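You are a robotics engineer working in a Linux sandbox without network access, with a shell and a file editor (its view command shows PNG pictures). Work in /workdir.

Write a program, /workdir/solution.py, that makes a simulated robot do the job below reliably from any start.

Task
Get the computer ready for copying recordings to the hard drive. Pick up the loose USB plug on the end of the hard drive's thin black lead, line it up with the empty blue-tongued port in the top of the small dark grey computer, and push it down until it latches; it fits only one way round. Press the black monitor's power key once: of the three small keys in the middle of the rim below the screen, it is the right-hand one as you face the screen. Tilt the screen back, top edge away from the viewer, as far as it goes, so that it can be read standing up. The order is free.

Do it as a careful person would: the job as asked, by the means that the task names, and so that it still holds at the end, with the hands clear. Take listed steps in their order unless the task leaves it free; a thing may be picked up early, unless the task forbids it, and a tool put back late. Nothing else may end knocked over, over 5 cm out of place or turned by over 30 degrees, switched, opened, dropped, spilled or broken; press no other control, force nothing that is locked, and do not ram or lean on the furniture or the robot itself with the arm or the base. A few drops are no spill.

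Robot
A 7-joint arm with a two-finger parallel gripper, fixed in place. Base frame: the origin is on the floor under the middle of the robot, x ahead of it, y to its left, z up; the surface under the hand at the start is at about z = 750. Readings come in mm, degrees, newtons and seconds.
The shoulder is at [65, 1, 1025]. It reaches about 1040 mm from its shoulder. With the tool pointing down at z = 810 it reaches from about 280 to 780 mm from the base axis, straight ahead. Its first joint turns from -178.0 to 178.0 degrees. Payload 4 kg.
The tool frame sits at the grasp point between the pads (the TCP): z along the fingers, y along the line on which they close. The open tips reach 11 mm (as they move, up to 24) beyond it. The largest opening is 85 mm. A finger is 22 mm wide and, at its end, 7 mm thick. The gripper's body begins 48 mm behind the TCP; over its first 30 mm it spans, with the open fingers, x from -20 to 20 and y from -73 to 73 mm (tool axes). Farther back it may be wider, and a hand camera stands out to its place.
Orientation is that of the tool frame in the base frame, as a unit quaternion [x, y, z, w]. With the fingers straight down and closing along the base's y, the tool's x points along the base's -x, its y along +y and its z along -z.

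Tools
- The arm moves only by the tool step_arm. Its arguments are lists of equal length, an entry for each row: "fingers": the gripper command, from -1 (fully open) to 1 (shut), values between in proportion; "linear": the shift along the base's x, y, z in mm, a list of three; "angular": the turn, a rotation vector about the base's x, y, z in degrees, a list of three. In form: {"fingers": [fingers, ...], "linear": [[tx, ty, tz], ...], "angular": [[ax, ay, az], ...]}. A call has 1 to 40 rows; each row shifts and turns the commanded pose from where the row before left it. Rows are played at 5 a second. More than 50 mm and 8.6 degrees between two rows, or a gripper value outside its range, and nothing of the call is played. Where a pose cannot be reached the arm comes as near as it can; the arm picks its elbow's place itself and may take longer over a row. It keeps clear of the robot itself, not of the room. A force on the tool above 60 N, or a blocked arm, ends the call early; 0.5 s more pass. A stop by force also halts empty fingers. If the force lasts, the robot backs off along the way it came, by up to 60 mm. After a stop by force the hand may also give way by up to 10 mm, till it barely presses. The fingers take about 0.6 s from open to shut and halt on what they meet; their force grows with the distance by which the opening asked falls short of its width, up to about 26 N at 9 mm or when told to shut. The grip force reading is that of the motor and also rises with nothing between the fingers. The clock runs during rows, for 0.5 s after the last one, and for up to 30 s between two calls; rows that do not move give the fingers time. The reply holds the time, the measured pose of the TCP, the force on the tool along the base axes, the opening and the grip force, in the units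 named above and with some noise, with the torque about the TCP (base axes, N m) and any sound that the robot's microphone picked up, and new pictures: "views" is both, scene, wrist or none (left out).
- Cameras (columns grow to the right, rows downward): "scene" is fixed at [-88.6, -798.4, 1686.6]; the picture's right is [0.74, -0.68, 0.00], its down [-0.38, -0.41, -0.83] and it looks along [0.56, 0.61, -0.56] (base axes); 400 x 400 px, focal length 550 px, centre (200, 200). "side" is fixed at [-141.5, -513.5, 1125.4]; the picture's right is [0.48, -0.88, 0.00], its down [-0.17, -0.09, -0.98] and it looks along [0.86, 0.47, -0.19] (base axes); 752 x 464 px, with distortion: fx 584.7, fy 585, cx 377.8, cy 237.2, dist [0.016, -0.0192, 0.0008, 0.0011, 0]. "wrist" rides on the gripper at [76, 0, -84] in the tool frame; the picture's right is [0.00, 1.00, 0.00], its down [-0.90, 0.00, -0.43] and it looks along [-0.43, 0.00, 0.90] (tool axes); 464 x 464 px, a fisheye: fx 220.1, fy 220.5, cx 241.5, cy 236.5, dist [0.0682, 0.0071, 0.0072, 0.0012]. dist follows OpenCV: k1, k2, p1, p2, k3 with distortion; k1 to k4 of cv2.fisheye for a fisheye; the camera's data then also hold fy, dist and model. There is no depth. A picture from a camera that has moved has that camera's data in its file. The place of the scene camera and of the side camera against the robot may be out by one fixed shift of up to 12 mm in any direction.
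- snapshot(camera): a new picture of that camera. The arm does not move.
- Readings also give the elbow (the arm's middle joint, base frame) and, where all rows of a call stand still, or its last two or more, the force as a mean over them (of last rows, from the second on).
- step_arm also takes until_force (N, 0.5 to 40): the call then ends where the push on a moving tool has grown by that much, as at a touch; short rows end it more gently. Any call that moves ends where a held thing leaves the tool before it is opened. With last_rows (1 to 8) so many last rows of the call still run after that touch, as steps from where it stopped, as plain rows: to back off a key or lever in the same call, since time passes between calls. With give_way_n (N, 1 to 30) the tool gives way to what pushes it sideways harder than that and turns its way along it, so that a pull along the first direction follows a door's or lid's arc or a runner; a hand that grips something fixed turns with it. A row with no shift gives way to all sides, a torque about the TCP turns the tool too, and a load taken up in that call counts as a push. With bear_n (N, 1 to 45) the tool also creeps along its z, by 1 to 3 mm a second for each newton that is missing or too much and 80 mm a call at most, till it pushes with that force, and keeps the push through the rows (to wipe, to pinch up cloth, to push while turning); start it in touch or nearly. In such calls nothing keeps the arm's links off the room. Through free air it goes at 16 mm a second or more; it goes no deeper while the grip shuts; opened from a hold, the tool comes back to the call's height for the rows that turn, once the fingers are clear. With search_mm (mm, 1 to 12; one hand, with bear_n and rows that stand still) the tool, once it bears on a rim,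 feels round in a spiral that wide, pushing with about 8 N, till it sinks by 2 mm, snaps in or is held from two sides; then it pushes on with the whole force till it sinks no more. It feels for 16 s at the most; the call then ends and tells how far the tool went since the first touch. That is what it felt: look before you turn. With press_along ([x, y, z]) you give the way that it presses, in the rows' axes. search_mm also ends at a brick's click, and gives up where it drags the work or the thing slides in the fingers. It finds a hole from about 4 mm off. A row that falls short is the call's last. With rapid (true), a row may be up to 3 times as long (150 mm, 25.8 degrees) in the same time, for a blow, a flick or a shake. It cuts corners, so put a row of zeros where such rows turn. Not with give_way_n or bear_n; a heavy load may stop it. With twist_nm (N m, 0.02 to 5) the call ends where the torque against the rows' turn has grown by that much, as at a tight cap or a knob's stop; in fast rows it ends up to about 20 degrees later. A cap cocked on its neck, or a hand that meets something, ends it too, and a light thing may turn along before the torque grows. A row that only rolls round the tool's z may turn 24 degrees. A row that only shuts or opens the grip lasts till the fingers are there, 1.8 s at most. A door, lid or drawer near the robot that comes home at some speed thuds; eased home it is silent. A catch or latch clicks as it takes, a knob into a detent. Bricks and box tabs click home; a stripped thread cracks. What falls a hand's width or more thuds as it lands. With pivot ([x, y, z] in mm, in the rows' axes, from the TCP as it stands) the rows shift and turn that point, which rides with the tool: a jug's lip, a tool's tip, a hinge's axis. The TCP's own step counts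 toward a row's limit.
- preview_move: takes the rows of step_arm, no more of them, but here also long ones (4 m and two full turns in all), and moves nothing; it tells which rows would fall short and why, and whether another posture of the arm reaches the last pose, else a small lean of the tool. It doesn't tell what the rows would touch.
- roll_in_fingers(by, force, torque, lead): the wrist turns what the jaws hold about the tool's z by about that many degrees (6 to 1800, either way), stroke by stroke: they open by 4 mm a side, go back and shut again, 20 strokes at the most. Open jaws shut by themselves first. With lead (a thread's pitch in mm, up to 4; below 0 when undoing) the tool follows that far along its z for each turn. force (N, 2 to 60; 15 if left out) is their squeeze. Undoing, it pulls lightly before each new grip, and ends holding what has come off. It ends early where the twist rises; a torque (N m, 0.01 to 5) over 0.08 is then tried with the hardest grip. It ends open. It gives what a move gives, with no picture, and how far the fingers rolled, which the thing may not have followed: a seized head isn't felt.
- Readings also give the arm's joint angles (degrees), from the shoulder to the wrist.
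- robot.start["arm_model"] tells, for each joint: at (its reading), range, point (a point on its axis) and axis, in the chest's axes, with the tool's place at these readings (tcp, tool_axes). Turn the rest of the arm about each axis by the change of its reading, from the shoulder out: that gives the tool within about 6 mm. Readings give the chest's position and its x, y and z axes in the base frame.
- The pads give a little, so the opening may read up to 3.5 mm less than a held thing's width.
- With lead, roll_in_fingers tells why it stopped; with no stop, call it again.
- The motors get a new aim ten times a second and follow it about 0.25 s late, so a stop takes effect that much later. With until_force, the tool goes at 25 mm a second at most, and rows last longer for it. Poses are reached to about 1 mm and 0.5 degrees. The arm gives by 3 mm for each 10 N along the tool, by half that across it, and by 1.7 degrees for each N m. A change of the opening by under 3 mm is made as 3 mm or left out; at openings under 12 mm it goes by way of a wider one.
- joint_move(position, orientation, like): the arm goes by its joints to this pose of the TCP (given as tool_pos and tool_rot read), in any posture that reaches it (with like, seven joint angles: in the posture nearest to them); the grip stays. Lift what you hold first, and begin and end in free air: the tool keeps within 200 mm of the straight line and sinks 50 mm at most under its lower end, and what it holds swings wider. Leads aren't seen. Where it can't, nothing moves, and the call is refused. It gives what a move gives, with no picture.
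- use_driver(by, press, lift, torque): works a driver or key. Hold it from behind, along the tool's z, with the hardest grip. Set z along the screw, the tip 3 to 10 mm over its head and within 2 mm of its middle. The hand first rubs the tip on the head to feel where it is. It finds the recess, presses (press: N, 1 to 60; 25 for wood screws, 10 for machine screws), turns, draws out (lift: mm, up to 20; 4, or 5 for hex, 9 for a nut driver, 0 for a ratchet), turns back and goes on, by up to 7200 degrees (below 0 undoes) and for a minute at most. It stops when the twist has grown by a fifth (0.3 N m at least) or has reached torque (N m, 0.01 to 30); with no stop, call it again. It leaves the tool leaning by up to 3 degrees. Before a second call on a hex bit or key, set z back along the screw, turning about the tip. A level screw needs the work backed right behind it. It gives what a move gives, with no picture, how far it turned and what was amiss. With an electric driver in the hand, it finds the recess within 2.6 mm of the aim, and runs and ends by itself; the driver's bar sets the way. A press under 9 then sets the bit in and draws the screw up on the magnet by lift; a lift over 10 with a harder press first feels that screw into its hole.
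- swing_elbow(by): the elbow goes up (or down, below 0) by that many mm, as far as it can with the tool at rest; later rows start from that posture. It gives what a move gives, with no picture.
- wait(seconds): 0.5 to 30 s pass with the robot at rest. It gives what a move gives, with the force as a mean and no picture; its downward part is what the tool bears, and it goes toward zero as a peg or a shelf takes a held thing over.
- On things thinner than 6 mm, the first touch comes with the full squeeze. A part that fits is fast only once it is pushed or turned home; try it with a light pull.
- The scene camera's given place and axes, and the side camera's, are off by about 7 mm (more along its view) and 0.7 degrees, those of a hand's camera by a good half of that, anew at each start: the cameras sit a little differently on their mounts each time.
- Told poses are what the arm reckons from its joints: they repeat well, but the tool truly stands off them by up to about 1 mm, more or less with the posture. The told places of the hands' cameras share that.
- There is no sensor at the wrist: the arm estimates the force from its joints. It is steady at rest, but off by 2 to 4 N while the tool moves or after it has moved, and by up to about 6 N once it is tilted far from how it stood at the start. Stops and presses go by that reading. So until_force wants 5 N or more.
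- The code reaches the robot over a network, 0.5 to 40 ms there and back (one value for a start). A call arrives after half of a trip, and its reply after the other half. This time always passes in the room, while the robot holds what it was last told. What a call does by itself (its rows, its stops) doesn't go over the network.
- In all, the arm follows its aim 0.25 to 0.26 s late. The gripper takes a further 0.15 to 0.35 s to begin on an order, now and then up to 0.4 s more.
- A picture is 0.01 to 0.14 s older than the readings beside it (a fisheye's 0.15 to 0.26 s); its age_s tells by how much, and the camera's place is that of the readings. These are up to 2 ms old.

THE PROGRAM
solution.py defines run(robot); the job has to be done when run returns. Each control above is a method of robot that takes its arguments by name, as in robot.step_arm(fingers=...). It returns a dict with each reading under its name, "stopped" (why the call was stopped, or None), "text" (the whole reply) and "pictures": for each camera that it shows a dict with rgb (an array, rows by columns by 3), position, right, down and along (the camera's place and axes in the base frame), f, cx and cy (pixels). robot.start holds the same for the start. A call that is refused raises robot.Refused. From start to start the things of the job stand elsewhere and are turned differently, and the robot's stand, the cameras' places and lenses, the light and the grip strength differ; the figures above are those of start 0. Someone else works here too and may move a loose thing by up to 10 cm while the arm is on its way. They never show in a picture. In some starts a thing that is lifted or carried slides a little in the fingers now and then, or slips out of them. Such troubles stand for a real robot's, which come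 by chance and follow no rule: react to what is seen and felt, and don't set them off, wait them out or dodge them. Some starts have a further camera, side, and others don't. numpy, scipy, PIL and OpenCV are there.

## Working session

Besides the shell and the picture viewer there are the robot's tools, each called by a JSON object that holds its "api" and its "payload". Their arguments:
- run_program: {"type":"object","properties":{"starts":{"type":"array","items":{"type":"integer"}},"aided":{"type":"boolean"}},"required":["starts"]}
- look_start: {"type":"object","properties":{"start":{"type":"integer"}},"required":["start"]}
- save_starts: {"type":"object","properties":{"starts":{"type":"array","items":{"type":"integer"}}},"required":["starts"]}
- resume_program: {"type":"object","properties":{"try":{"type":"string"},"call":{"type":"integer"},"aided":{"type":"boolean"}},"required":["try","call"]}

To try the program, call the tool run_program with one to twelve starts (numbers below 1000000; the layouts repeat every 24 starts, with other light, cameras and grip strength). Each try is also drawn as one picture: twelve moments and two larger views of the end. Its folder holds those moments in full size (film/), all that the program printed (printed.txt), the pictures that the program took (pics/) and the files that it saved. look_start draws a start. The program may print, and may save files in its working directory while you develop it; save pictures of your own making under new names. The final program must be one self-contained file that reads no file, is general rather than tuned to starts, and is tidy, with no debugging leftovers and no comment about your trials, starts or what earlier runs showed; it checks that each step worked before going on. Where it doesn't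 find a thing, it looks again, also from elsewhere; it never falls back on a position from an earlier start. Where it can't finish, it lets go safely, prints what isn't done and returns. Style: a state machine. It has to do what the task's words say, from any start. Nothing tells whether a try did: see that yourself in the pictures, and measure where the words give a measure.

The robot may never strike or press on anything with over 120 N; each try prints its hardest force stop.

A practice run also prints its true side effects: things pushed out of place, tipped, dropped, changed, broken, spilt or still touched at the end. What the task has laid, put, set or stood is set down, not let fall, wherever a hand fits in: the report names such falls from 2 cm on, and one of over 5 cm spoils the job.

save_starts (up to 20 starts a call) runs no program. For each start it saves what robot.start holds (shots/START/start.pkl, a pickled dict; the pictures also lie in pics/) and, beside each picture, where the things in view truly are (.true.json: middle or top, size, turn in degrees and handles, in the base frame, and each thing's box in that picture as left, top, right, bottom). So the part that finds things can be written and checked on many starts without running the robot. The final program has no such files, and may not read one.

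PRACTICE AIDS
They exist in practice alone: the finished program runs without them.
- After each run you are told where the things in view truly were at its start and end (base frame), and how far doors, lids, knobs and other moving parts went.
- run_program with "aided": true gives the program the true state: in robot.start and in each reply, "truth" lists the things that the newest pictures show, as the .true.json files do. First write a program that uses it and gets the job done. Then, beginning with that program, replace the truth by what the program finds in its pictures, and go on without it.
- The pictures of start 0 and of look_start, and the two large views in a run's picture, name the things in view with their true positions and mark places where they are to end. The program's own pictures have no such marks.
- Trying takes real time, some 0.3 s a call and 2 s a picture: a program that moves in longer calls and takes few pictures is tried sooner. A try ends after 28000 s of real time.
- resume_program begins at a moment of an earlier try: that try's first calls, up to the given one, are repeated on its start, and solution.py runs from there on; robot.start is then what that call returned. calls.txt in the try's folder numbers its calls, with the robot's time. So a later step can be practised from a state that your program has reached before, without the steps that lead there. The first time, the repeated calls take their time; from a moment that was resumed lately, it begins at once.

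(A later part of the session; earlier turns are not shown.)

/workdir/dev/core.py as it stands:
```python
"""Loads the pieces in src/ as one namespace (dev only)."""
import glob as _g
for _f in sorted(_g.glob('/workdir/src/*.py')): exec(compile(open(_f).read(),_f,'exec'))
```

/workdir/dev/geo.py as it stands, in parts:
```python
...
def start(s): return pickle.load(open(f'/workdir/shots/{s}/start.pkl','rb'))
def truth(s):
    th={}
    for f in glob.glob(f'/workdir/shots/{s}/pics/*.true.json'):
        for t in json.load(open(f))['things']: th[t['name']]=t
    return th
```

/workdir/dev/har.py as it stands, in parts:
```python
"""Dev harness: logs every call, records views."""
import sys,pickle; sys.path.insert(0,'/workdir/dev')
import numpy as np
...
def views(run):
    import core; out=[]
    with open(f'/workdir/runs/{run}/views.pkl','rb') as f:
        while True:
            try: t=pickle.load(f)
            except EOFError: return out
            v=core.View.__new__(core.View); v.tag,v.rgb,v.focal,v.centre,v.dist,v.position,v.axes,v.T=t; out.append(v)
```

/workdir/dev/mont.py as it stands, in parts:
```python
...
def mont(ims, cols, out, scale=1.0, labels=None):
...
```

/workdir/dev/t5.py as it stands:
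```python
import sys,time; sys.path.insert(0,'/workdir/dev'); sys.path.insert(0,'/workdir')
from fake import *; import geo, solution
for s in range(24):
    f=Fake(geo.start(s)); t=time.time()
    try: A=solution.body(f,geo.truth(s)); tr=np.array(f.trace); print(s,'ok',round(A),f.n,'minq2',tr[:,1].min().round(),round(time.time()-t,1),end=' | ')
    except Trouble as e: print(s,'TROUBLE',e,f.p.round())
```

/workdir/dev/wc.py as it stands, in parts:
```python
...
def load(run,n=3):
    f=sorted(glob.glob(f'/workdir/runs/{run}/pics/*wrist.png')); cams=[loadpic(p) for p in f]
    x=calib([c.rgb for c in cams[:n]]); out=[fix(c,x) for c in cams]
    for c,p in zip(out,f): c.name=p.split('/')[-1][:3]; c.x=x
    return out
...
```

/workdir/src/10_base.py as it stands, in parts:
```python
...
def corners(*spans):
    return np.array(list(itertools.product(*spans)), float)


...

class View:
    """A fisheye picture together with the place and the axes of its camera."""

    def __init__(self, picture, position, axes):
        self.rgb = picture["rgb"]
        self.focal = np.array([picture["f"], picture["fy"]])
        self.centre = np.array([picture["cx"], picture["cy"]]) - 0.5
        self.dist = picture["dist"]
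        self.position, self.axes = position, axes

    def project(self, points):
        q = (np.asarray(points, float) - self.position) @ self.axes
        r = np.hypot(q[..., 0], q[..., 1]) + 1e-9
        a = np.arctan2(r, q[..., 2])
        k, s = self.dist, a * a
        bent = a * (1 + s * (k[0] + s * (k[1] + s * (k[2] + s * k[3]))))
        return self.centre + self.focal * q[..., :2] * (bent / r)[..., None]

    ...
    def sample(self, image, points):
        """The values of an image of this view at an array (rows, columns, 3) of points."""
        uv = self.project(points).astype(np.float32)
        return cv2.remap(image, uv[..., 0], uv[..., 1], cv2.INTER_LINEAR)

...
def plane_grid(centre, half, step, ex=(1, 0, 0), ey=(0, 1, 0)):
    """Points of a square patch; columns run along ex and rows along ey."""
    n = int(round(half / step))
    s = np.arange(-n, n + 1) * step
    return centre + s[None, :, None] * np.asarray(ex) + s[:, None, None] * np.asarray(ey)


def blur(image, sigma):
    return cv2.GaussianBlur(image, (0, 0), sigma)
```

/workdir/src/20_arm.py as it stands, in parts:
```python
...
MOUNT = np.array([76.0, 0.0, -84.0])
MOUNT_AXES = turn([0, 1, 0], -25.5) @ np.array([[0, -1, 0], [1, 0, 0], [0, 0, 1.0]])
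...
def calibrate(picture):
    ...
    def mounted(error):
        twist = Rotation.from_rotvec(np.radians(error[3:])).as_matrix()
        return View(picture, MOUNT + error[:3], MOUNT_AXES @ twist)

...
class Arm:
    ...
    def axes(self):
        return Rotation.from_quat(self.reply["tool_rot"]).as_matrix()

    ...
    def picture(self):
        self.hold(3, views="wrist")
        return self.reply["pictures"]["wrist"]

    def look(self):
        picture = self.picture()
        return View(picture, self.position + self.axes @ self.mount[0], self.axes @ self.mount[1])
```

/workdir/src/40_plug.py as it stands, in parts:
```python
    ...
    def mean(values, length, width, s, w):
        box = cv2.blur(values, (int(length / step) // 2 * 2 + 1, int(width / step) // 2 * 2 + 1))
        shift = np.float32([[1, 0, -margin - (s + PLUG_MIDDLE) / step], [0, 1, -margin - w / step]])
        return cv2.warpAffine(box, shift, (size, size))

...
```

{"api": "run_program", "payload": {"starts": [96,100,101,105,108,113,114,116,118,143], "aided": true}}

```text
start 96: the program ran to its end; ended at 64 s after 32 calls; force stops 0; side effects: none; picture: runs/033_start96/film.png
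truly, at the start (base frame, mm): hard drive plug middle [442.0, -159.0, 757.0], turned 33.0 degrees; small computer middle [878.0, 175.0, 815.0], turned 172.0 degrees; monitor power key middle [621.0, -348.0, 820.0], slid to -0.0 (shut 0.0, open 1.0); monitor screen middle [636.0, -334.0, 962.0], turned to 0.0 degrees (shut -15.0, open 4.0); tuner display middle [516.0, -295.0, 800.0], turned to -0.0 degrees (shut -150.0, open 150.0); tuner power button middle [500.0, -312.0, 795.0], slid to -0.0 (shut 0.0, open 1.0); mahogany ukulele g string tuning peg middle [445.0, -348.0, 776.0], turned to -0.0 degrees (shut 0.0, open 360.0); pliers handle middle [433.0, -278.0, 758.0], turned to -0.0 degrees (shut 0.0, open 62.0); mahogany ukulele c string tuning peg middle [460.0, -318.0, 768.0], turned to -0.0 degrees (shut 0.0, open 360.0); side cutting pliers middle [353.0, -279.0, 757.0], turned -90.0 degrees; clip tuner middle [513.0, -304.0, 774.0], turned -26.0 degrees; monitor dimmer key middle [599.0, -312.0, 820.0], slid to -0.0 (shut 0.0, open 1.0); medium white string offcut middle [422.0, -297.0, 752.0]; monitor brighter key middle [610.0, -330.0, 820.0], slid to -0.0 (shut 0.0, open 1.0); nail clipper lever middle [437.0, -393.0, 768.0], turned to -0.0 degrees (shut 0.0, open 28.0); long white string offcut middle [314.0, -342.0, 754.0]
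truly, at the end (base frame, mm): hard drive plug middle [442.0, -159.0, 757.0], turned 33.0 degrees; small computer middle [878.0, 175.0, 815.0], turned 172.0 degrees; monitor power key middle [621.0, -348.0, 820.0], slid to -0.0 (shut 0.0, open 1.0); monitor screen middle [636.0, -334.0, 962.0], turned to 0.0 degrees (shut -15.0, open 4.0); video plug middle [799.0, 126.0, 895.0], turned 172.0 degrees; stubby screwdriver middle [925.0, 370.0, 766.0], turned -65.0 degrees; ukulele capo middle [732.0, 292.0, 755.0], turned -89.0 degrees; capo lever middle [739.0, 265.0, 755.0], turned to 0.0 degrees (shut 0.0, open -24.0); wax tin lid middle [785.0, 435.0, 768.0], turned -90.0 degrees; wax tin middle [785.0, 435.0, 760.0], turned -90.0 degrees; computer cord middle [913.0, -9.0, 796.0]; computer plug middle [1018.0, -60.0, 880.0], turned -90.0 degrees; shelf light cord middle [925.0, 500.0, 1179.0]; wiping sponge middle [900.0, 570.0, 766.0]; polishing sponge middle [785.0, 560.0, 764.0]; external hard drive middle [690.0, -25.0, 758.0], turned -90.0 degrees
truly, parts that move: monitor power key slides from 0 (shut) to 1 (open) mm: -0 at the start, -0 to -0 on the way, -0 at the end; monitor screen turns from -15 (shut) to 4 (open) degrees: 0 at the start, 0 to 0 on the way, 0 at the end; tuner display turns from -150 (shut) to 150 (open) degrees: -0 at the start, -0 to -0 on the way, -0 at the end; tuner power button slides from 0 (shut) to 1 (open) mm: -0 at the start, -0 to -0 on the way, -0 at the end; mahogany ukulele g string tuning peg turns from 0 (shut) to 360 (open) degrees: -0 at the start, -0 to -0 on the way, -0 at the end; pliers handle turns from 0 (shut) to 62 (open) degrees: -0 at the start, -0 to -0 on the way, -0 at the end; mahogany ukulele c string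 tuning peg turns from 0 (shut) to 360 (open) degrees: -0 at the start, -0 to -0 on the way, -0 at the end; monitor dimmer key slides from 0 (shut) to 1 (open) mm: -0 at the start, -0 to -0 on the way, -0 at the end

start 100: the program ran to its end; ended at 64 s after 32 calls; force stops 0; side effects: none; picture: runs/033_start100/film.png
truly, at the start (base frame, mm): hard drive plug middle [442.0, -159.0, 757.0], turned 33.0 degrees; small computer middle [896.0, 142.0, 815.0], turned 166.0 degrees; monitor power key middle [621.0, -348.0, 820.0], slid to -0.0 (shut 0.0, open 1.0); monitor screen middle [636.0, -334.0, 962.0], turned to 0.0 degrees (shut -15.0, open 4.0); long white string offcut middle [314.0, -342.0, 754.0]; side cutting pliers middle [352.0, -279.0, 757.0], turned -90.0 degrees; medium white string offcut middle [336.0, -358.0, 756.0]; torn plain string sleeve middle [298.0, -419.0, 752.0], its own corners [[246.0, -384.0, 752.0], [258.0, -467.0, 752.0], [340.0, -471.0, 752.0], [343.0, -364.0, 752.0]], 100% lying open; thin old black string middle [337.0, -438.0, 757.0]; opened string packet middle [366.0, -414.0, 755.0], turned -52.0 degrees; mahogany ukulele g string tuning peg middle [445.0, -349.0, 776.0], turned to -0.0 degrees (shut 0.0, open 360.0); felt pick middle [251.0, -479.0, 754.0], turned -90.0 degrees; peach-dot string sleeve middle [338.0, -448.0, 752.0], its own corners [[284.0, -407.0, 752.0], [299.0, -504.0, 752.0], [394.0, -490.0, 752.0], [376.0, -390.0, 752.0]], 100% lying open; string packet flap middle [407.0, -382.0, 756.0], turned to 0.0 degrees (shut 0.0, open 88.0); medium white string offcut middle [422.0, -297.0, 752.0]; pliers handle middle [433.0, -278.0, 758.0], turned to -0.0 degrees (shut 0.0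, open 62.0)
truly, at the end (base frame, mm): hard drive plug middle [442.0, -159.0, 757.0], turned 33.0 degrees; small computer middle [896.0, 142.0, 815.0], turned 166.0 degrees; monitor power key middle [621.0, -348.0, 820.0], slid to -0.0 (shut 0.0, open 1.0); monitor screen middle [636.0, -334.0, 962.0], turned to 0.0 degrees (shut -15.0, open 4.0); video plug middle [813.0, 100.0, 895.0], turned 166.0 degrees; stubby screwdriver middle [925.0, 370.0, 766.0], turned -65.0 degrees; capo lever middle [739.0, 265.0, 755.0], turned to 0.0 degrees (shut 0.0, open -24.0); ukulele capo middle [732.0, 292.0, 755.0], turned -90.0 degrees; computer cord middle [915.0, -23.0, 791.0]; computer plug middle [1018.0, -60.0, 880.0], turned -90.0 degrees; wax tin lid middle [785.0, 435.0, 768.0], turned -90.0 degrees; wax tin middle [785.0, 435.0, 760.0], turned -90.0 degrees; external hard drive middle [690.0, -25.0, 758.0], turned -90.0 degrees; monitor video lead middle [737.0, -94.0, 789.0]; shelf light cord middle [925.0, 500.0, 1179.0]; wiping sponge middle [900.0, 570.0, 766.0]
truly, parts that move: monitor power key slides from 0 (shut) to 1 (open) mm: -0 at the start, -0 to -0 on the way, -0 at the end; monitor screen turns from -15 (shut) to 4 (open) degrees: 0 at the start, 0 to 0 on the way, 0 at the end; mahogany ukulele g string tuning peg turns from 0 (shut) to 360 (open) degrees: -0 at the start, -0 to -0 on the way, -0 at the end; string packet flap turns from 0 (shut) to 88 (open) degrees: 0 at the start, 0 to 0 on the way, 0 at the end; pliers handle turns from 0 (shut) to 62 (open) degrees: -0 at the start, -0 to -0 on the way, -0 at the end; tuner display turns from -150 (shut) to 150 (open) degrees: -0 at the start, -0 to -0 on the way, -0 at the end; monitor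 brighter key slides from 0 (shut) to 1 (open) mm: -0 at the start, -0 to -0 on the way, -0 at the end; monitor dimmer key slides from 0 (shut) to 1 (open) mm: -0 at the start, -0 to -0 on the way, -0 at the end

start 101: the program ran to its end; ended at 61 s after 31 calls; force stops 0; side effects: none; picture: runs/033_start101/film.png
truly, at the start (base frame, mm): hard drive plug middle [442.0, -209.0, 757.0], turned 33.0 degrees; small computer middle [851.0, 60.0, 815.0], turned 178.0 degrees; monitor power key middle [621.0, -398.0, 820.0], slid to -0.0 (shut 0.0, open 1.0); monitor screen middle [636.0, -384.0, 962.0], turned to 0.0 degrees (shut -15.0, open 4.0); tuner display middle [516.0, -345.0, 800.0], turned to -0.0 degrees (shut -150.0, open 150.0); mahogany ukulele g string tuning peg middle [445.0, -398.0, 776.0], turned to -0.0 degrees (shut 0.0, open 360.0); mahogany ukulele c string tuning peg middle [460.0, -368.0, 768.0], turned to -0.0 degrees (shut 0.0, open 360.0); pliers handle middle [433.0, -328.0, 758.0], turned to -0.0 degrees (shut 0.0, open 62.0); clip tuner middle [513.0, -354.0, 774.0], turned -26.0 degrees; side cutting pliers middle [353.0, -329.0, 757.0], turned -90.0 degrees; monitor dimmer key middle [599.0, -362.0, 820.0], slid to -0.0 (shut 0.0, open 1.0); medium white string offcut middle [422.0, -347.0, 752.0]; nail clipper lever middle [437.0, -443.0, 768.0], turned to -0.0 degrees (shut 0.0, open 28.0); monitor brighter key middle [610.0, -380.0, 820.0], slid to -0.0 (shut 0.0, open 1.0); medium white string offcut middle [336.0, -408.0, 756.0]; string packet flap middle [407.0, -432.0, 756.0], turned to 0.0 degrees (shut 0.0, open 88.0)
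truly, at the end (base frame, mm): hard drive plug middle [442.0, -209.0, 757.0], turned 33.0 degrees; small computer middle [851.0, 60.0, 815.0], turned 178.0 degrees; monitor power key middle [621.0, -398.0, 820.0], slid to -0.0 (shut 0.0, open 1.0); monitor screen middle [636.0, -384.0, 962.0], turned to 0.0 degrees (shut -15.0, open 4.0); video plug middle [778.0, 2.0, 895.0], turned 178.0 degrees; capo lever middle [739.0, 215.0, 755.0], turned to 0.0 degrees (shut 0.0, open -24.0); ukulele capo middle [732.0, 242.0, 755.0], turned -89.0 degrees; stubby screwdriver middle [925.0, 320.0, 766.0], turned -65.0 degrees; computer cord middle [911.0, -97.0, 787.0]; computer plug middle [1018.0, -110.0, 880.0], turned -90.0 degrees; wax tin lid middle [785.0, 385.0, 768.0], turned -90.0 degrees; external hard drive middle [690.0, -75.0, 758.0], turned -90.0 degrees; wax tin middle [785.0, 385.0, 760.0], turned -90.0 degrees; monitor video lead middle [732.0, -168.0, 789.0]; spruce ukulele e string tuning peg middle [548.0, 289.0, 765.0], turned to 0.0 degrees (shut 0.0, open 360.0); monitor cord middle [758.0, -209.0, 763.0]
truly, parts that move: monitor power key slides from 0 (shut) to 1 (open) mm: -0 at the start, -0 to -0 on the way, -0 at the end; monitor screen turns from -15 (shut) to 4 (open) degrees: 0 at the start, 0 to 0 on the way, 0 at the end; tuner display turns from -150 (shut) to 150 (open) degrees: -0 at the start, -0 to -0 on the way, -0 at the end; mahogany ukulele g string tuning peg turns from 0 (shut) to 360 (open) degrees: -0 at the start, -0 to -0 on the way, -0 at the end; mahogany ukulele c string tuning peg turns from 0 (shut) to 360 (open) degrees: -0 at the start, -0 to -0 on the way, -0 at the end; pliers handle turns from 0 (shut) to 62 (open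) degrees: -0 at the start, -0 to -0 on the way, -0 at the end; monitor dimmer key slides from 0 (shut) to 1 (open) mm: -0 at the start, -0 to -0 on the way, -0 at the end; nail clipper lever turns from 0 (shut) to 28 (open) degrees: -0 at the start, -0 to -0 on the way, -0 at the end

start 105: the program ran to its end; ended at 62 s after 32 calls; force stops 0; side effects: none; picture: runs/033_start105/film.png
truly, at the start (base frame, mm): hard drive plug middle [442.0, -159.0, 757.0], turned 33.0 degrees; small computer middle [886.0, 126.0, 815.0], turned -82.0 degrees; monitor power key middle [621.0, -348.0, 820.0], slid to -0.0 (shut 0.0, open 1.0); monitor screen middle [636.0, -334.0, 962.0], turned to 0.0 degrees (shut -15.0, open 4.0); tuner display middle [516.0, -295.0, 800.0], turned to -0.0 degrees (shut -150.0, open 150.0); monitor dimmer key middle [599.0, -312.0, 820.0], slid to -0.0 (shut 0.0, open 1.0); pliers handle middle [433.0, -278.0, 758.0], turned to -0.0 degrees (shut 0.0, open 62.0); clip tuner middle [513.0, -304.0, 774.0], turned -26.0 degrees; mahogany ukulele c string tuning peg middle [460.0, -318.0, 768.0], turned to -0.0 degrees (shut 0.0, open 360.0); side cutting pliers middle [352.0, -279.0, 757.0], turned -90.0 degrees; monitor brighter key middle [610.0, -330.0, 820.0], slid to -0.0 (shut 0.0, open 1.0); medium white string offcut middle [422.0, -297.0, 752.0]; mahogany ukulele g string tuning peg middle [445.0, -349.0, 776.0], turned to -0.0 degrees (shut 0.0, open 360.0); hard drive lead middle [540.0, -27.0, 753.0]; mahogany ukulele a string tuning peg middle [521.0, -386.0, 776.0], turned to -0.0 degrees (shut 0.0, open 360.0); nail clipper lever middle [437.0, -393.0, 768.0], turned to -0.0 degrees (shut 0.0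, open 28.0)
truly, at the end (base frame, mm): hard drive plug middle [442.0, -159.0, 757.0], turned 33.0 degrees; small computer middle [886.0, 126.0, 815.0], turned -82.0 degrees; monitor power key middle [621.0, -348.0, 820.0], slid to -0.0 (shut 0.0, open 1.0); monitor screen middle [636.0, -334.0, 962.0], turned to 0.0 degrees (shut -15.0, open 4.0); video plug middle [955.0, 63.0, 895.0], turned -82.0 degrees; capo lever middle [739.0, 265.0, 755.0], turned to 0.0 degrees (shut 0.0, open -24.0); ukulele capo middle [732.0, 292.0, 755.0], turned -90.0 degrees; external hard drive middle [690.0, -25.0, 758.0], turned -90.0 degrees; monitor video lead middle [782.0, -108.0, 786.0]; computer cord middle [1008.0, 9.0, 778.0]; computer plug middle [1018.0, -60.0, 880.0], turned -90.0 degrees; stubby screwdriver middle [925.0, 370.0, 766.0], turned -65.0 degrees; wax tin lid middle [785.0, 435.0, 768.0], turned -90.0 degrees; wax tin middle [785.0, 435.0, 760.0], turned -90.0 degrees; monitor cord middle [758.0, -159.0, 763.0]; hard drive lead middle [540.0, -27.0, 753.0]
truly, parts that move: monitor power key slides from 0 (shut) to 1 (open) mm: -0 at the start, -0 to -0 on the way, -0 at the end; monitor screen turns from -15 (shut) to 4 (open) degrees: 0 at the start, 0 to 0 on the way, 0 at the end; tuner display turns from -150 (shut) to 150 (open) degrees: -0 at the start, -0 to -0 on the way, -0 at the end; monitor dimmer key slides from 0 (shut) to 1 (open) mm: -0 at the start, -0 to -0 on the way, -0 at the end; pliers handle turns from 0 (shut) to 62 (open) degrees: -0 at the start, -0 to -0 on the way, -0 at the end; mahogany ukulele c string tuning peg turns from 0 (shut) to 360 (open) degrees: -0 at the start, -0 to -0 on the way, -0 at the end; monitor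 brighter key slides from 0 (shut) to 1 (open) mm: -0 at the start, -0 to -0 on the way, -0 at the end; mahogany ukulele g string tuning peg turns from 0 (shut) to 360 (open) degrees: -0 at the start, -0 to -0 on the way, -0 at the end

start 108: the program ran to its end; ended at 57 s after 30 calls; force stops 0; side effects: none; picture: runs/033_start108/film.png
truly, at the start (base frame, mm): hard drive plug middle [236.0, -460.0, 757.0], turned -12.0 degrees; small computer middle [670.0, -479.0, 815.0], turned -123.0 degrees; monitor screen middle [249.0, -721.0, 962.0], turned to 0.0 degrees (shut -15.0, open 4.0)
truly, at the end (base frame, mm): hard drive plug middle [236.0, -460.0, 757.0], turned -12.0 degrees; small computer middle [670.0, -479.0, 815.0], turned -123.0 degrees; monitor screen middle [249.0, -721.0, 962.0], turned to 0.0 degrees (shut -15.0, open 4.0); video plug middle [682.0, -571.0, 895.0], turned -123.0 degrees; capo lever middle [745.0, -371.0, 755.0], turned to 0.0 degrees (shut 0.0, open -24.0); ukulele capo middle [760.0, -347.0, 755.0], turned -134.0 degrees; external hard drive middle [506.0, -541.0, 758.0], turned -135.0 degrees; spruce ukulele c string tuning peg middle [722.0, -243.0, 766.0], turned to -0.0 degrees (shut 0.0, open 360.0); hard drive lead middle [398.0, -436.0, 753.0]; spruce ukulele g string tuning peg middle [746.0, -218.0, 774.0], turned to -0.0 degrees (shut 0.0, open 360.0); monitor video lead middle [498.0, -642.0, 785.0]; computer cord middle [729.0, -687.0, 793.0]; monitor cord middle [459.0, -684.0, 763.0]; wax tin lid middle [898.0, -283.0, 768.0], turned -135.0 degrees; wax tin middle [898.0, -283.0, 760.0], turned -135.0 degrees; stubby screwdriver middle [951.0, -428.0, 766.0], turned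 -110.0 degrees
truly, parts that move: monitor screen turns from -15 (shut) to 4 (open) degrees: 0 at the start, 0 to 0 on the way, 0 at the end; computer power button slides from 0 (shut) to 2 (open) mm: -0 at the start, -0 to -0 on the way, -0 at the end; mahogany ukulele c string slides from 0 (shut) to 3 (open) mm: 0 at the start, 0 to 0 on the way, 0 at the end; mahogany ukulele g string slides from 0 (shut) to 3 (open) mm: 0 at the start, 0 to 0 on the way, 0 at the end; mahogany ukulele e string slides from 0 (shut) to 3 (open) mm: 0 at the start, 0 to 0 on the way, 0 at the end; tuner display turns from -150 (shut) to 150 (open) degrees: -0 at the start, -0 to -0 on the way, -0 at the end; mahogany ukulele g string tuning peg turns from 0 (shut) to 360 (open) degrees: -0 at the start, -0 to -0 on the way, -0 at the end; mahogany ukulele a string slides from 0 (shut) to 3 (open) mm: 0 at the start, 0 to 0 on the way, 0 at the end

start 113: the program ran to its end; ended at 71 s after 34 calls; force stops 0; side effects: none; picture: runs/033_start113/film.png
truly, at the start (base frame, mm): hard drive plug middle [442.0, -159.0, 757.0], turned 33.0 degrees; small computer middle [898.0, 94.0, 815.0], turned -74.0 degrees; monitor screen middle [636.0, -334.0, 962.0], turned to 0.0 degrees (shut -15.0, open 4.0)
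truly, at the end (base frame, mm): hard drive plug middle [442.0, -159.0, 757.0], turned 33.0 degrees; small computer middle [898.0, 94.0, 815.0], turned -74.0 degrees; monitor screen middle [636.0, -334.0, 962.0], turned to 0.0 degrees (shut -15.0, open 4.0); video plug middle [975.0, 41.0, 895.0], turned -74.0 degrees; external hard drive middle [690.0, -25.0, 758.0], turned -90.0 degrees; capo lever middle [739.0, 265.0, 755.0], turned to 0.0 degrees (shut 0.0, open -24.0); monitor video lead middle [788.0, -113.0, 786.0]; computer plug middle [1018.0, -60.0, 880.0], turned -90.0 degrees; ukulele capo middle [732.0, 292.0, 755.0], turned -90.0 degrees; computer cord middle [1006.0, -4.0, 775.0]; monitor cord middle [758.0, -159.0, 763.0]; hard drive lead middle [540.0, -27.0, 753.0]; spruce ukulele c string tuning peg middle [632.0, 339.0, 766.0], turned to -0.0 degrees (shut 0.0, open 360.0); monitor plug middle [1018.0, -180.0, 880.0], turned -90.0 degrees; stubby screwdriver middle [925.0, 370.0, 766.0], turned -65.0 degrees; spruce ukulele g string tuning peg middle [632.0, 373.0, 774.0], turned to -0.0 degrees (shut 0.0, open 360.0)
truly, parts that move: monitor screen turns from -15 (shut) to 4 (open) degrees: 0 at the start, 0 to 0 on the way, 0 at the end; tuner display turns from -150 (shut) to 150 (open) degrees: -0 at the start, -0 to -0 on the way, -0 at the end; mahogany ukulele g string tuning peg turns from 0 (shut) to 360 (open) degrees: -0 at the start, -0 to -0 on the way, -0 at the end; nail clipper lever turns from 0 (shut) to 28 (open) degrees: -0 at the start, -0 to -0 on the way, -0 at the end; mahogany ukulele c string tuning peg turns from 0 (shut) to 360 (open) degrees: -0 at the start, -0 to -0 on the way, -0 at the end; mahogany ukulele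 e string tuning peg turns from 0 (shut) to 360 (open) degrees: -0 at the start, -0 to -0 on the way, -0 at the end; mahogany ukulele c string slides from 0 (shut) to 3 (open) mm: 0 at the start, 0 to 0 on the way, 0 at the end; mahogany ukulele e string slides from 0 (shut) to 3 (open) mm: 0 at the start, 0 to 0 on the way, 0 at the end

start 114: the program ran to its end; ended at 68 s after 33 calls; force stops 0; side effects: none; picture: runs/033_start114/film.png
truly, at the start (base frame, mm): hard drive plug middle [442.0, 41.0, 757.0], turned 33.0 degrees; small computer middle [810.0, 333.0, 815.0], turned -92.0 degrees; monitor screen middle [636.0, -134.0, 962.0], turned to 0.0 degrees (shut -15.0, open 4.0)
truly, at the end (base frame, mm): hard drive plug middle [442.0, 41.0, 757.0], turned 33.0 degrees; small computer middle [810.0, 333.0, 815.0], turned -92.0 degrees; monitor screen middle [636.0, -134.0, 962.0], turned to 0.1 degrees (shut -15.0, open 4.0); video plug middle [868.0, 260.0, 895.0], turned -92.0 degrees; capo lever middle [739.0, 465.0, 755.0], turned to 0.0 degrees (shut 0.0, open -24.0); ukulele capo middle [732.0, 492.0, 755.0], turned -89.0 degrees; external hard drive middle [690.0, 175.0, 758.0], turned -90.0 degrees; spruce ukulele c string tuning peg middle [632.0, 539.0, 766.0], turned to -0.0 degrees (shut 0.0, open 360.0); monitor video lead middle [764.0, 92.0, 785.0]; hard drive lead middle [540.0, 173.0, 753.0]; wax tin lid middle [785.0, 635.0, 768.0], turned -90.0 degrees; wax tin middle [785.0, 635.0, 760.0], turned -90.0 degrees; computer cord middle [970.0, 200.0, 778.0]; stubby screwdriver middle [925.0, 570.0, 766.0], turned -65.0 degrees; monitor cord middle [759.0, 41.0, 763.0]; computer plug middle [1018.0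, 140.0, 880.0], turned -90.0 degrees
truly, parts that move: monitor screen turns from -15 (shut) to 4 (open) degrees: 0 at the start, 0 to 0.1 on the way, 0.1 at the end; mahogany ukulele a string tuning peg turns from 0 (shut) to 360 (open) degrees: -0 at the start, -0 to -0 on the way, -0 at the end; tuner display turns from -150 (shut) to 150 (open) degrees: -0 at the start, -0 to -0 on the way, -0 at the end; mahogany ukulele a string slides from 0 (shut) to 3 (open) mm: 0 at the start, 0 to 0 on the way, 0 at the end; mahogany ukulele e string slides from 0 (shut) to 3 (open) mm: 0 at the start, 0 to 0 on the way, 0 at the end; mahogany ukulele c string slides from 0 (shut) to 3 (open) mm: 0 at the start, 0 to 0 on the way, 0 at the end; mahogany ukulele g string tuning peg turns from 0 (shut) to 360 (open) degrees: -0 at the start, -0 to -0 on the way, -0 at the end; mahogany ukulele g string slides from 0 (shut) to 3 (open) mm: 0 at the start, 0 to 0 on the way, 0 at the end

start 116: the program ran to its end; ended at 61 s after 32 calls; force stops 0; side effects: none; picture: runs/033_start116/film.png
truly, at the start (base frame, mm): hard drive plug middle [442.0, -159.0, 757.0], turned 33.0 degrees; small computer middle [916.0, 160.0, 815.0], turned -165.0 degrees; monitor screen middle [636.0, -334.0, 962.0], turned to 0.0 degrees (shut -15.0, open 4.0); tuner display middle [516.0, -295.0, 800.0], turned to -0.0 degrees (shut -150.0, open 150.0); mahogany ukulele g string tuning peg middle [445.0, -348.0, 776.0], turned to -0.0 degrees (shut 0.0, open 360.0); side cutting pliers middle [353.0, -279.0, 757.0], turned -90.0 degrees; mahogany ukulele c string tuning peg middle [460.0, -318.0, 768.0], turned to -0.0 degrees (shut 0.0, open 360.0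); pliers handle middle [433.0, -278.0, 758.0], turned to -0.0 degrees (shut 0.0, open 62.0); clip tuner middle [513.0, -304.0, 774.0], turned -26.0 degrees; medium white string offcut middle [422.0, -297.0, 752.0]; nail clipper lever middle [437.0, -393.0, 768.0], turned to -0.0 degrees (shut 0.0, open 28.0); long white string offcut middle [314.0, -342.0, 754.0]; string packet flap middle [407.0, -382.0, 756.0], turned to 0.0 degrees (shut 0.0, open 88.0)
truly, at the end (base frame, mm): hard drive plug middle [442.0, -159.0, 757.0], turned 33.0 degrees; small computer middle [916.0, 160.0, 815.0], turned -165.0 degrees; monitor screen middle [636.0, -334.0, 962.0], turned to 0.0 degrees (shut -15.0, open 4.0); video plug middle [864.0, 83.0, 895.0], turned -165.0 degrees; stubby screwdriver middle [925.0, 370.0, 766.0], turned -65.0 degrees; ukulele capo middle [732.0, 292.0, 755.0], turned -89.0 degrees; capo lever middle [739.0, 265.0, 755.0], turned to 0.0 degrees (shut 0.0, open -24.0); wax tin lid middle [785.0, 435.0, 768.0], turned -90.0 degrees; wax tin middle [785.0, 435.0, 760.0], turned -90.0 degrees; computer cord middle [973.0, -28.0, 776.0]; computer plug middle [1018.0, -60.0, 880.0], turned -90.0 degrees; shelf light cord middle [925.0, 500.0, 1179.0]; external hard drive middle [690.0, -25.0, 758.0], turned -90.0 degrees; wiping sponge middle [900.0, 570.0, 766.0]; monitor video lead middle [758.0, -100.0, 786.0]; polishing sponge middle [785.0, 560.0, 764.0]
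truly, parts that move: monitor screen turns from -15 (shut) to 4 (open) degrees: 0 at the start, 0 to 0 on the way, 0 at the end; tuner display turns from -150 (shut) to 150 (open) degrees: -0 at the start, -0 to -0 on the way, -0 at the end; mahogany ukulele g string tuning peg turns from 0 (shut) to 360 (open) degrees: -0 at the start, -0 to -0 on the way, -0 at the end; mahogany ukulele c string tuning peg turns from 0 (shut) to 360 (open) degrees: -0 at the start, -0 to -0 on the way, -0 at the end; pliers handle turns from 0 (shut) to 62 (open) degrees: -0 at the start, -0 to -0 on the way, -0 at the end; nail clipper lever turns from 0 (shut) to 28 (open) degrees: -0 at the start, -0 to -0 on the way, -0 at the end; string packet flap turns from 0 (shut) to 88 (open) degrees: 0 at the start, 0 to 0 on the way, 0 at the end; mahogany ukulele g string slides from 0 (shut) to 3 (open) mm: 0 at the start, 0 to 0 on the way, 0 at the end

start 118: the program ran to its end; ended at 65 s after 32 calls; force stops 0; side effects: none; picture: runs/033_start118/film.png
truly, at the start (base frame, mm): hard drive plug middle [442.0, -159.0, 757.0], turned 33.0 degrees; small computer middle [775.0, 121.0, 815.0], turned -88.0 degrees; monitor power key middle [621.0, -348.0, 820.0], slid to -0.0 (shut 0.0, open 1.0); monitor screen middle [636.0, -334.0, 962.0], turned to 0.0 degrees (shut -15.0, open 4.0)
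truly, at the end (base frame, mm): hard drive plug middle [442.0, -159.0, 757.0], turned 33.0 degrees; small computer middle [775.0, 121.0, 815.0], turned -88.0 degrees; monitor power key middle [621.0, -348.0, 820.0], slid to -0.0 (shut 0.0, open 1.0); monitor screen middle [636.0, -334.0, 962.0], turned to 0.0 degrees (shut -15.0, open 4.0); computer power button middle [707.0, 76.0, 881.0], slid to -0.0 (shut 0.0, open 2.0); video plug middle [838.0, 53.0, 895.0], turned -88.0 degrees; capo lever middle [739.0, 265.0, 755.0], turned to 0.0 degrees (shut 0.0, open -24.0); ukulele capo middle [732.0, 292.0, 755.0], turned -90.0 degrees; external hard drive middle [690.0, -25.0, 758.0], turned -90.0 degrees; hard drive lead middle [540.0, -27.0, 753.0]; spruce ukulele e string tuning peg middle [548.0, 339.0, 765.0], turned to 0.0 degrees (shut 0.0, open 360.0); monitor video lead middle [758.0, -109.0, 785.0]; spruce ukulele a string tuning peg middle [548.0, 373.0, 774.0], turned to 0.0 degrees (shut 0.0, open 360.0); computer cord middle [955.0, 1.0, 780.0]; wax tin lid middle [785.0, 435.0, 768.0], turned -90.0 degrees; monitor cord middle [758.0, -159.0, 763.0]
truly, parts that move: monitor power key slides from 0 (shut) to 1 (open) mm: -0 at the start, -0 to -0 on the way, -0 at the end; monitor screen turns from -15 (shut) to 4 (open) degrees: 0 at the start, 0 to 0 on the way, 0 at the end; computer power button slides from 0 (shut) to 2 (open) mm: -0 at the start, -0 to -0 on the way, -0 at the end; tuner power button slides from 0 (shut) to 1 (open) mm: -0 at the start, -0 to -0 on the way, -0 at the end; tuner display turns from -150 (shut) to 150 (open) degrees: -0 at the start, -0 to -0 on the way, -0 at the end; monitor dimmer key slides from 0 (shut) to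 1 (open) mm: -0 at the start, -0 to -0 on the way, -0 at the end; monitor brighter key slides from 0 (shut) to 1 (open) mm: -0 at the start, -0 to -0 on the way, -0 at the end; mahogany ukulele g string tuning peg turns from 0 (shut) to 360 (open) degrees: -0 at the start, -0 to -0 on the way, -0 at the end

start 143: the program ran to its end; ended at 60 s after 31 calls; force stops 0; side effects: none; picture: runs/033_start143/film.png
truly, at the start (base frame, mm): hard drive plug middle [200.0, -495.0, 757.0], turned -12.0 degrees; small computer middle [688.0, -568.0, 815.0], turned -141.0 degrees; monitor screen middle [214.0, -757.0, 962.0], turned to 0.0 degrees (shut -15.0, open 4.0); side cutting pliers middle [52.0, -517.0, 757.0], turned -135.0 degrees; long white string offcut middle [-20.0, -534.0, 754.0]; torn plain string sleeve middle [-86.0, -577.0, 752.0], its own corners [[-97.0, -516.0, 752.0], [-148.0, -583.0, 752.0], [-93.0, -644.0, 752.0], [-15.0, -570.0, 752.0]], 100% lying open; long white string offcut middle [-113.0, -584.0, 755.0]; felt pick middle [-161.0, -587.0, 754.0], turned -135.0 degrees; thin old black string middle [-71.0, -619.0, 757.0]; opened string packet middle [-34.0, -623.0, 755.0], turned -97.0 degrees; peach-dot string sleeve middle [-77.0, -627.0, 752.0], its own corners [[-87.0, -560.0, 752.0], [-145.0, -639.0, 752.0], [-68.0, -696.0, 752.0], [-10.0, -613.0, 752.0]], 100% lying open; pliers handle middle [110.0, -574.0, 758.0], turned to -0.0 degrees (shut 0.0, open 62.0); mahogany ukulele g string tuning peg middle [68.0, -632.0, 776.0], turned to -0.0 degrees (shut 0.0, open 360.0); string packet flap middle [18.0, -629.0, 756.0], turned to 0.0 degrees (shut 0.0, open 88.0); medium old black string middle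 [-128.0, -633.0, 753.0]; long old black string middle [-82.0, -647.0, 757.0]
truly, at the end (base frame, mm): hard drive plug middle [200.0, -495.0, 757.0], turned -12.0 degrees; small computer middle [688.0, -568.0, 815.0], turned -141.0 degrees; monitor screen middle [214.0, -757.0, 962.0], turned to 0.0 degrees (shut -15.0, open 4.0); video plug middle [671.0, -659.0, 895.0], turned -141.0 degrees; capo lever middle [710.0, -406.0, 755.0], turned to 0.0 degrees (shut 0.0, open -24.0); ukulele capo middle [725.0, -382.0, 755.0], turned -134.0 degrees; spruce ukulele c string tuning peg middle [687.0, -278.0, 766.0], turned to -0.0 degrees (shut 0.0, open 360.0); external hard drive middle [470.0, -576.0, 758.0], turned -135.0 degrees; wax tin lid middle [863.0, -318.0, 768.0], turned -135.0 degrees; monitor video lead middle [466.0, -692.0, 785.0]; stubby screwdriver middle [916.0, -463.0, 766.0], turned -110.0 degrees; wax tin middle [863.0, -318.0, 760.0], turned -135.0 degrees; computer cord middle [688.0, -768.0, 776.0]; hard drive lead middle [363.0, -472.0, 753.0]; computer plug middle [678.0, -833.0, 880.0], turned -135.0 degrees; monitor cord middle [424.0, -719.0, 763.0]
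truly, parts that move: monitor screen turns from -15 (shut) to 4 (open) degrees: 0 at the start, 0 to 0 on the way, 0 at the end; pliers handle turns from 0 (shut) to 62 (open) degrees: -0 at the start, -0 to -0 on the way, -0 at the end; mahogany ukulele g string tuning peg turns from 0 (shut) to 360 (open) degrees: -0 at the start, -0 to -0 on the way, -0 at the end; string packet flap turns from 0 (shut) to 88 (open) degrees: 0 at the start, 0 to 0 on the way, 0 at the end; tuner display turns from -150 (shut) to 150 (open) degrees: -0 at the start, -0 to -0 on the way, -0 at the end; nail clipper lever turns from 0 (shut) to 28 (open) degrees: -0 at the start, -0 to -0 on the way, -0 at the end; mahogany ukulele c string tuning peg turns from 0 (shut) to 360 (open) degrees: -0 at the start, -0 to -0 on the way, -0 at the end; mahogany ukulele a string tuning peg turns from 0 (shut) to 360 (open) degrees: -0 at the start, -0 to -0 on the way, -0 at the end
```

```bash
cd /workdir && grep -E "FAIL|SKIP|stop" runs/033_*/log.txt | cut -c1-200
```

```text
(no output)
```

```bash
cd /workdir && cut -c1-140 runs/033_start114/log.txt | sed -n '17,33p'; cat > dev/t6.py <<'EOF'
import sys; sys.path.insert(0,'/workdir/dev')
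from har import *; from mont import *
ims=[];lab=[]
for s in (96,113,114):
    for v in views(f'033_start{s}'):
        if v.tag.startswith('survey'): ims.append(v.rgb[:340,:,::-1]); lab.append(f'{s} {v.tag}')
mont(ims,4,'view/a.png',.8,lab)
EOF
python3 dev/t6.py
```

```text
17 step_ 36.2 [560.8, -204.3, 852.6] F [-2.3, -0.2, -0.6] o 85.3 0.0 q [-56, 50, -7, 109, -82, 55, 154]   
18 step_ 38.1 [560.1, -203.4, 852.6] F [-0.6, -0.4, -0.1] o 85.3 0.0 q [-57, 50, -7, 109, -82, 55, 154]   PIC
19 step_ 39.6 [470.5, -256.5, 990.1] F [0.0, 0.9, 0.2] o 85.3 0.0 q [-66, 32, -1, 106, -65, 71, 136]   
20 joint 42.5 [427.7, -179.6, 935.5] F [-0.4, 0.5, -0.3] o 85.3 0.0 q [-54, 25, 0, 111, -44, 61, 93]   
21 joint 45.3 [388.6, -166.5, 914.3] F [-0.1, 0.2, -0.7] o 85.3 0.1 q [-42, 18, 0, 115, -22, 50, 49]   
22 joint 48.2 [390.5, -180.0, 930.1] F [-1.3, 0.4, -0.2] o 85.3 0.0 q [-29, 11, 0, 119, -2, 40, 6]   
23 step_ 49.3 [390.4, -180.1, 930.1] F [-1.3, 0.4, -0.3] o 85.3 0.1 q [-29, 11, 0, 119, -2, 40, 6]   PIC
24 joint 51.6 [427.9, 39.7, 929.8] F [-0.3, 0.5, 0.8] o 85.3 0.0 q [5, 11, -2, 120, 1, 39, -1]   
25 step_ 52.7 [427.8, 39.2, 930.1] F [-0.7, 0.1, 0.5] o 85.3 0.0 q [5, 11, -2, 120, 1, 40, -1]   PIC
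26 joint 54.9 [351.4, 248.2, 929.5] F [0.3, 1.2, 1.2] o 85.3 0.1 q [39, 12, -2, 118, 2, 40, -8]   
27 step_ 56.0 [350.9, 248.0, 929.9] F [0.7, -0.1, 0.0] o 85.3 0.1 q [39, 12, -2, 118, 2, 40, -8]   PIC
28 joint 58.1 [542.9, 255.5, 929.5] F [-0.7, -1.0, -1.3] o 85.3 0.0 q [28, 31, 0, 88, 1, 51, -3]   
29 step_ 59.2 [542.6, 255.7, 929.9] F [-0.6, -0.8, -1.0] o 85.3 0.1 q [28, 31, 0, 88, 1, 51, -3]   PIC
30 joint 62.6 [699.2, 287.2, 1030.6] F [0.3, 0.4, 0.7] o 85.3 0.0 q [26, 28, 1, 99, -35, -3, 33]   
31 step_ 63.7 [699.2, 286.8, 1030.1] F [0.2, 0.8, 0.9] o 85.3 0.1 q [26, 28, 1, 99, -35, -3, 33]   PIC
32 joint 66.9 [721.6, 361.2, 924.9] F [-0.5, 1.1, 0.7] o 85.3 0.1 q [44, 49, 0, 86, -83, -38, 54]   
33 step_ 68.0 [721.7, 361.1, 925.2] F [-0.5, 1.0, 0.6] o 85.3 0.0 q [43, 49, 0, 86, -83, -38, 54]   PIC
```

View /workdir/view/a.png

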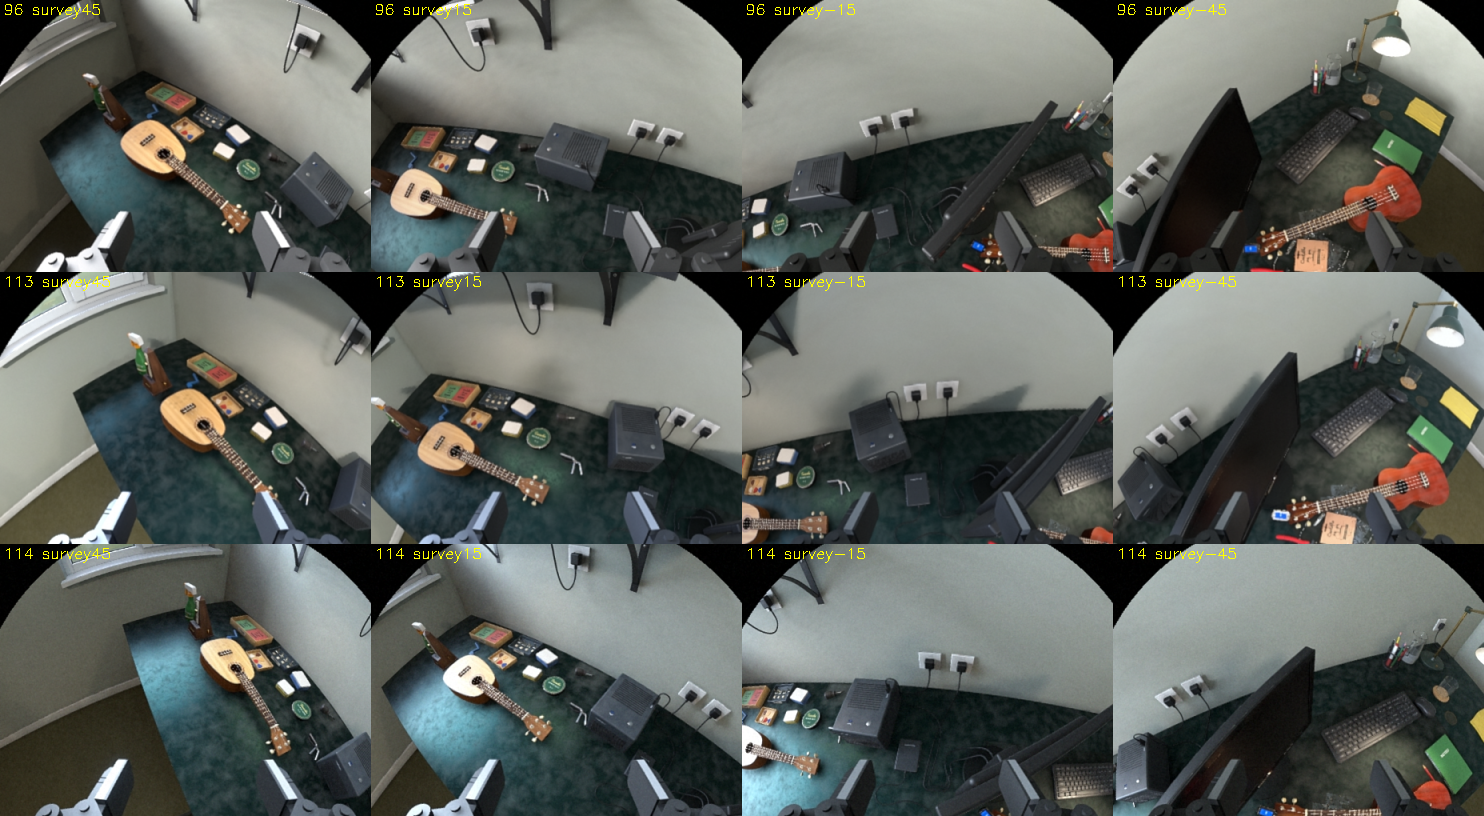

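```bash
cd /workdir
python3 - <<'EOF'
p='/workdir/src/10_base.py'; s=open(p).read()
a=s.index("class View:"); b=s.index("    def project(self")
s=s[:a]+'''# Corner points (tool frame) of what the hand camera sees of an open finger, and of the palm.
FINGER_OUTLINES = [corners((-12, 12), (41, 53), (13, -28)),
                   np.vstack([corners((20,), (36, 76), (-26,)), corners((20,), (4, 90), (-80,))])]
PALM_OUTLINE = corners((22,), (-45, 45), (-66, -95))


class View:
    """A picture of the hand's fisheye, with the tool's pose and the camera's mount on the tool."""

    def __init__(self, picture, tcp, tool, mount):
        self.rgb = picture["rgb"]
        self.focal = np.array([picture["f"], picture["fy"]])
        self.centre = np.array([picture["cx"], picture["cy"]]) - 0.5
        self.dist = picture["dist"]
        self.tcp, self.tool = tcp, tool
        self.position, self.axes = tcp + tool @ mount[0], tool @ mount[1]

    def clear(self):
        """1 where the picture shows the room, 0 on the lens's rim and on the open hand."""
        mask = np.zeros(self.rgb.shape[:2], np.float32)
        cv2.circle(mask, np.rint(self.centre).astype(int).tolist(), int(1.15 * self.focal[0]), 1, -1)
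        for outline in [PALM_OUTLINE] + [o * [1, side, 1] for o in FINGER_OUTLINES for side in (-1, 1)]:
            hull = cv2.convexHull(np.rint(self.project(self.tcp + outline @ self.tool.T)).astype(np.int32))
            cv2.fillConvexPoly(mask, hull, 0)
        return cv2.erode(mask, np.ones((7, 7)), borderValue=0)

'''+s[b:]
open(p,'w').write(s)
p='/workdir/src/20_arm.py'; s=open(p).read()
s=s.replace('''        return View(picture, MOUNT + error[:3], MOUNT_AXES @ twist)''','''        return View(picture, np.zeros(3), np.eye(3), (MOUNT + error[:3], MOUNT_AXES @ twist))''')
s=s.replace('''        picture = self.picture()
        return View(picture, self.position + self.axes @ self.mount[0], self.axes @ self.mount[1])''','''        picture = self.picture()
        return View(picture, self.position, self.axes, self.mount)''')
open(p,'w').write(s)
p='/workdir/dev/har.py'; s=open(p).read()
s=s.replace("v.T=t; out.append(v)","""v.T=t; out.append(v)
            if os.path.exists(f'/workdir/runs/{run}/mount.pkl'):
                m=pickle.load(open(f'/workdir/runs/{run}/mount.pkl','rb')); v.tool=v.axes@m[1].T; v.tcp=v.position-v.tool@m[0]; v.mount=m""").replace("import sys,pickle;","import sys,pickle,os;")
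s+='''
DATA=[f'033_start{s}' for s in (96,100,101,105,108,113,114,116,118,143)]
def truth_of(run):
    import geo; return geo.truth(int(run.split('start')[1])%24)
'''
open(p,'w').write(s)
EOF
cat > dev/t7.py <<'EOF'
import sys; sys.path.insert(0,'/workdir/dev')
from har import *; from core import *; from mont import *
def field(vs,centre,half,step):
    g=plane_grid(centre,half,step); Z=0; N=0
    for v in vs:
        rgb=np.log(v.rgb.astype(np.float32)+12); im=np.dstack([rgb.mean(2),2*(rgb[...,0]-rgb[...,1])])
        p=blur(v.sample(blur(im,.8),g),.7); m=v.sample(v.clear(),g)
        gy,gx=np.gradient(p,axis=(0,1)); z=((gx+1j*gy)**2).sum(2); Z=Z+m*z/(np.abs(z)+.03**2); N=N+m
    return Z/(N+.7)
ims=[]
for run in DATA[0],DATA[5],DATA[6]:
    vs=[v for v in views(run) if v.tag.startswith('survey')]
    ims.append((vs[2].rgb[...,::-1]*(.4+.6*vs[2].clear()[...,None])).astype(np.uint8))
    for z in 1115,880:
        Z=field(vs,np.array([650,0,z]),600,2.6)
        hsv=np.dstack([(np.angle(Z)%(2*np.pi))*90/np.pi,np.full(Z.shape,255),np.clip(np.abs(Z)*400,0,255)]).astype(np.uint8)
        ims.append(cv2.cvtColor(hsv,cv2.COLOR_HSV2BGR))
mont(ims,3,'view/a.png',.9)
EOF
python3 dev/t7.py
```

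```text
(no output)
```

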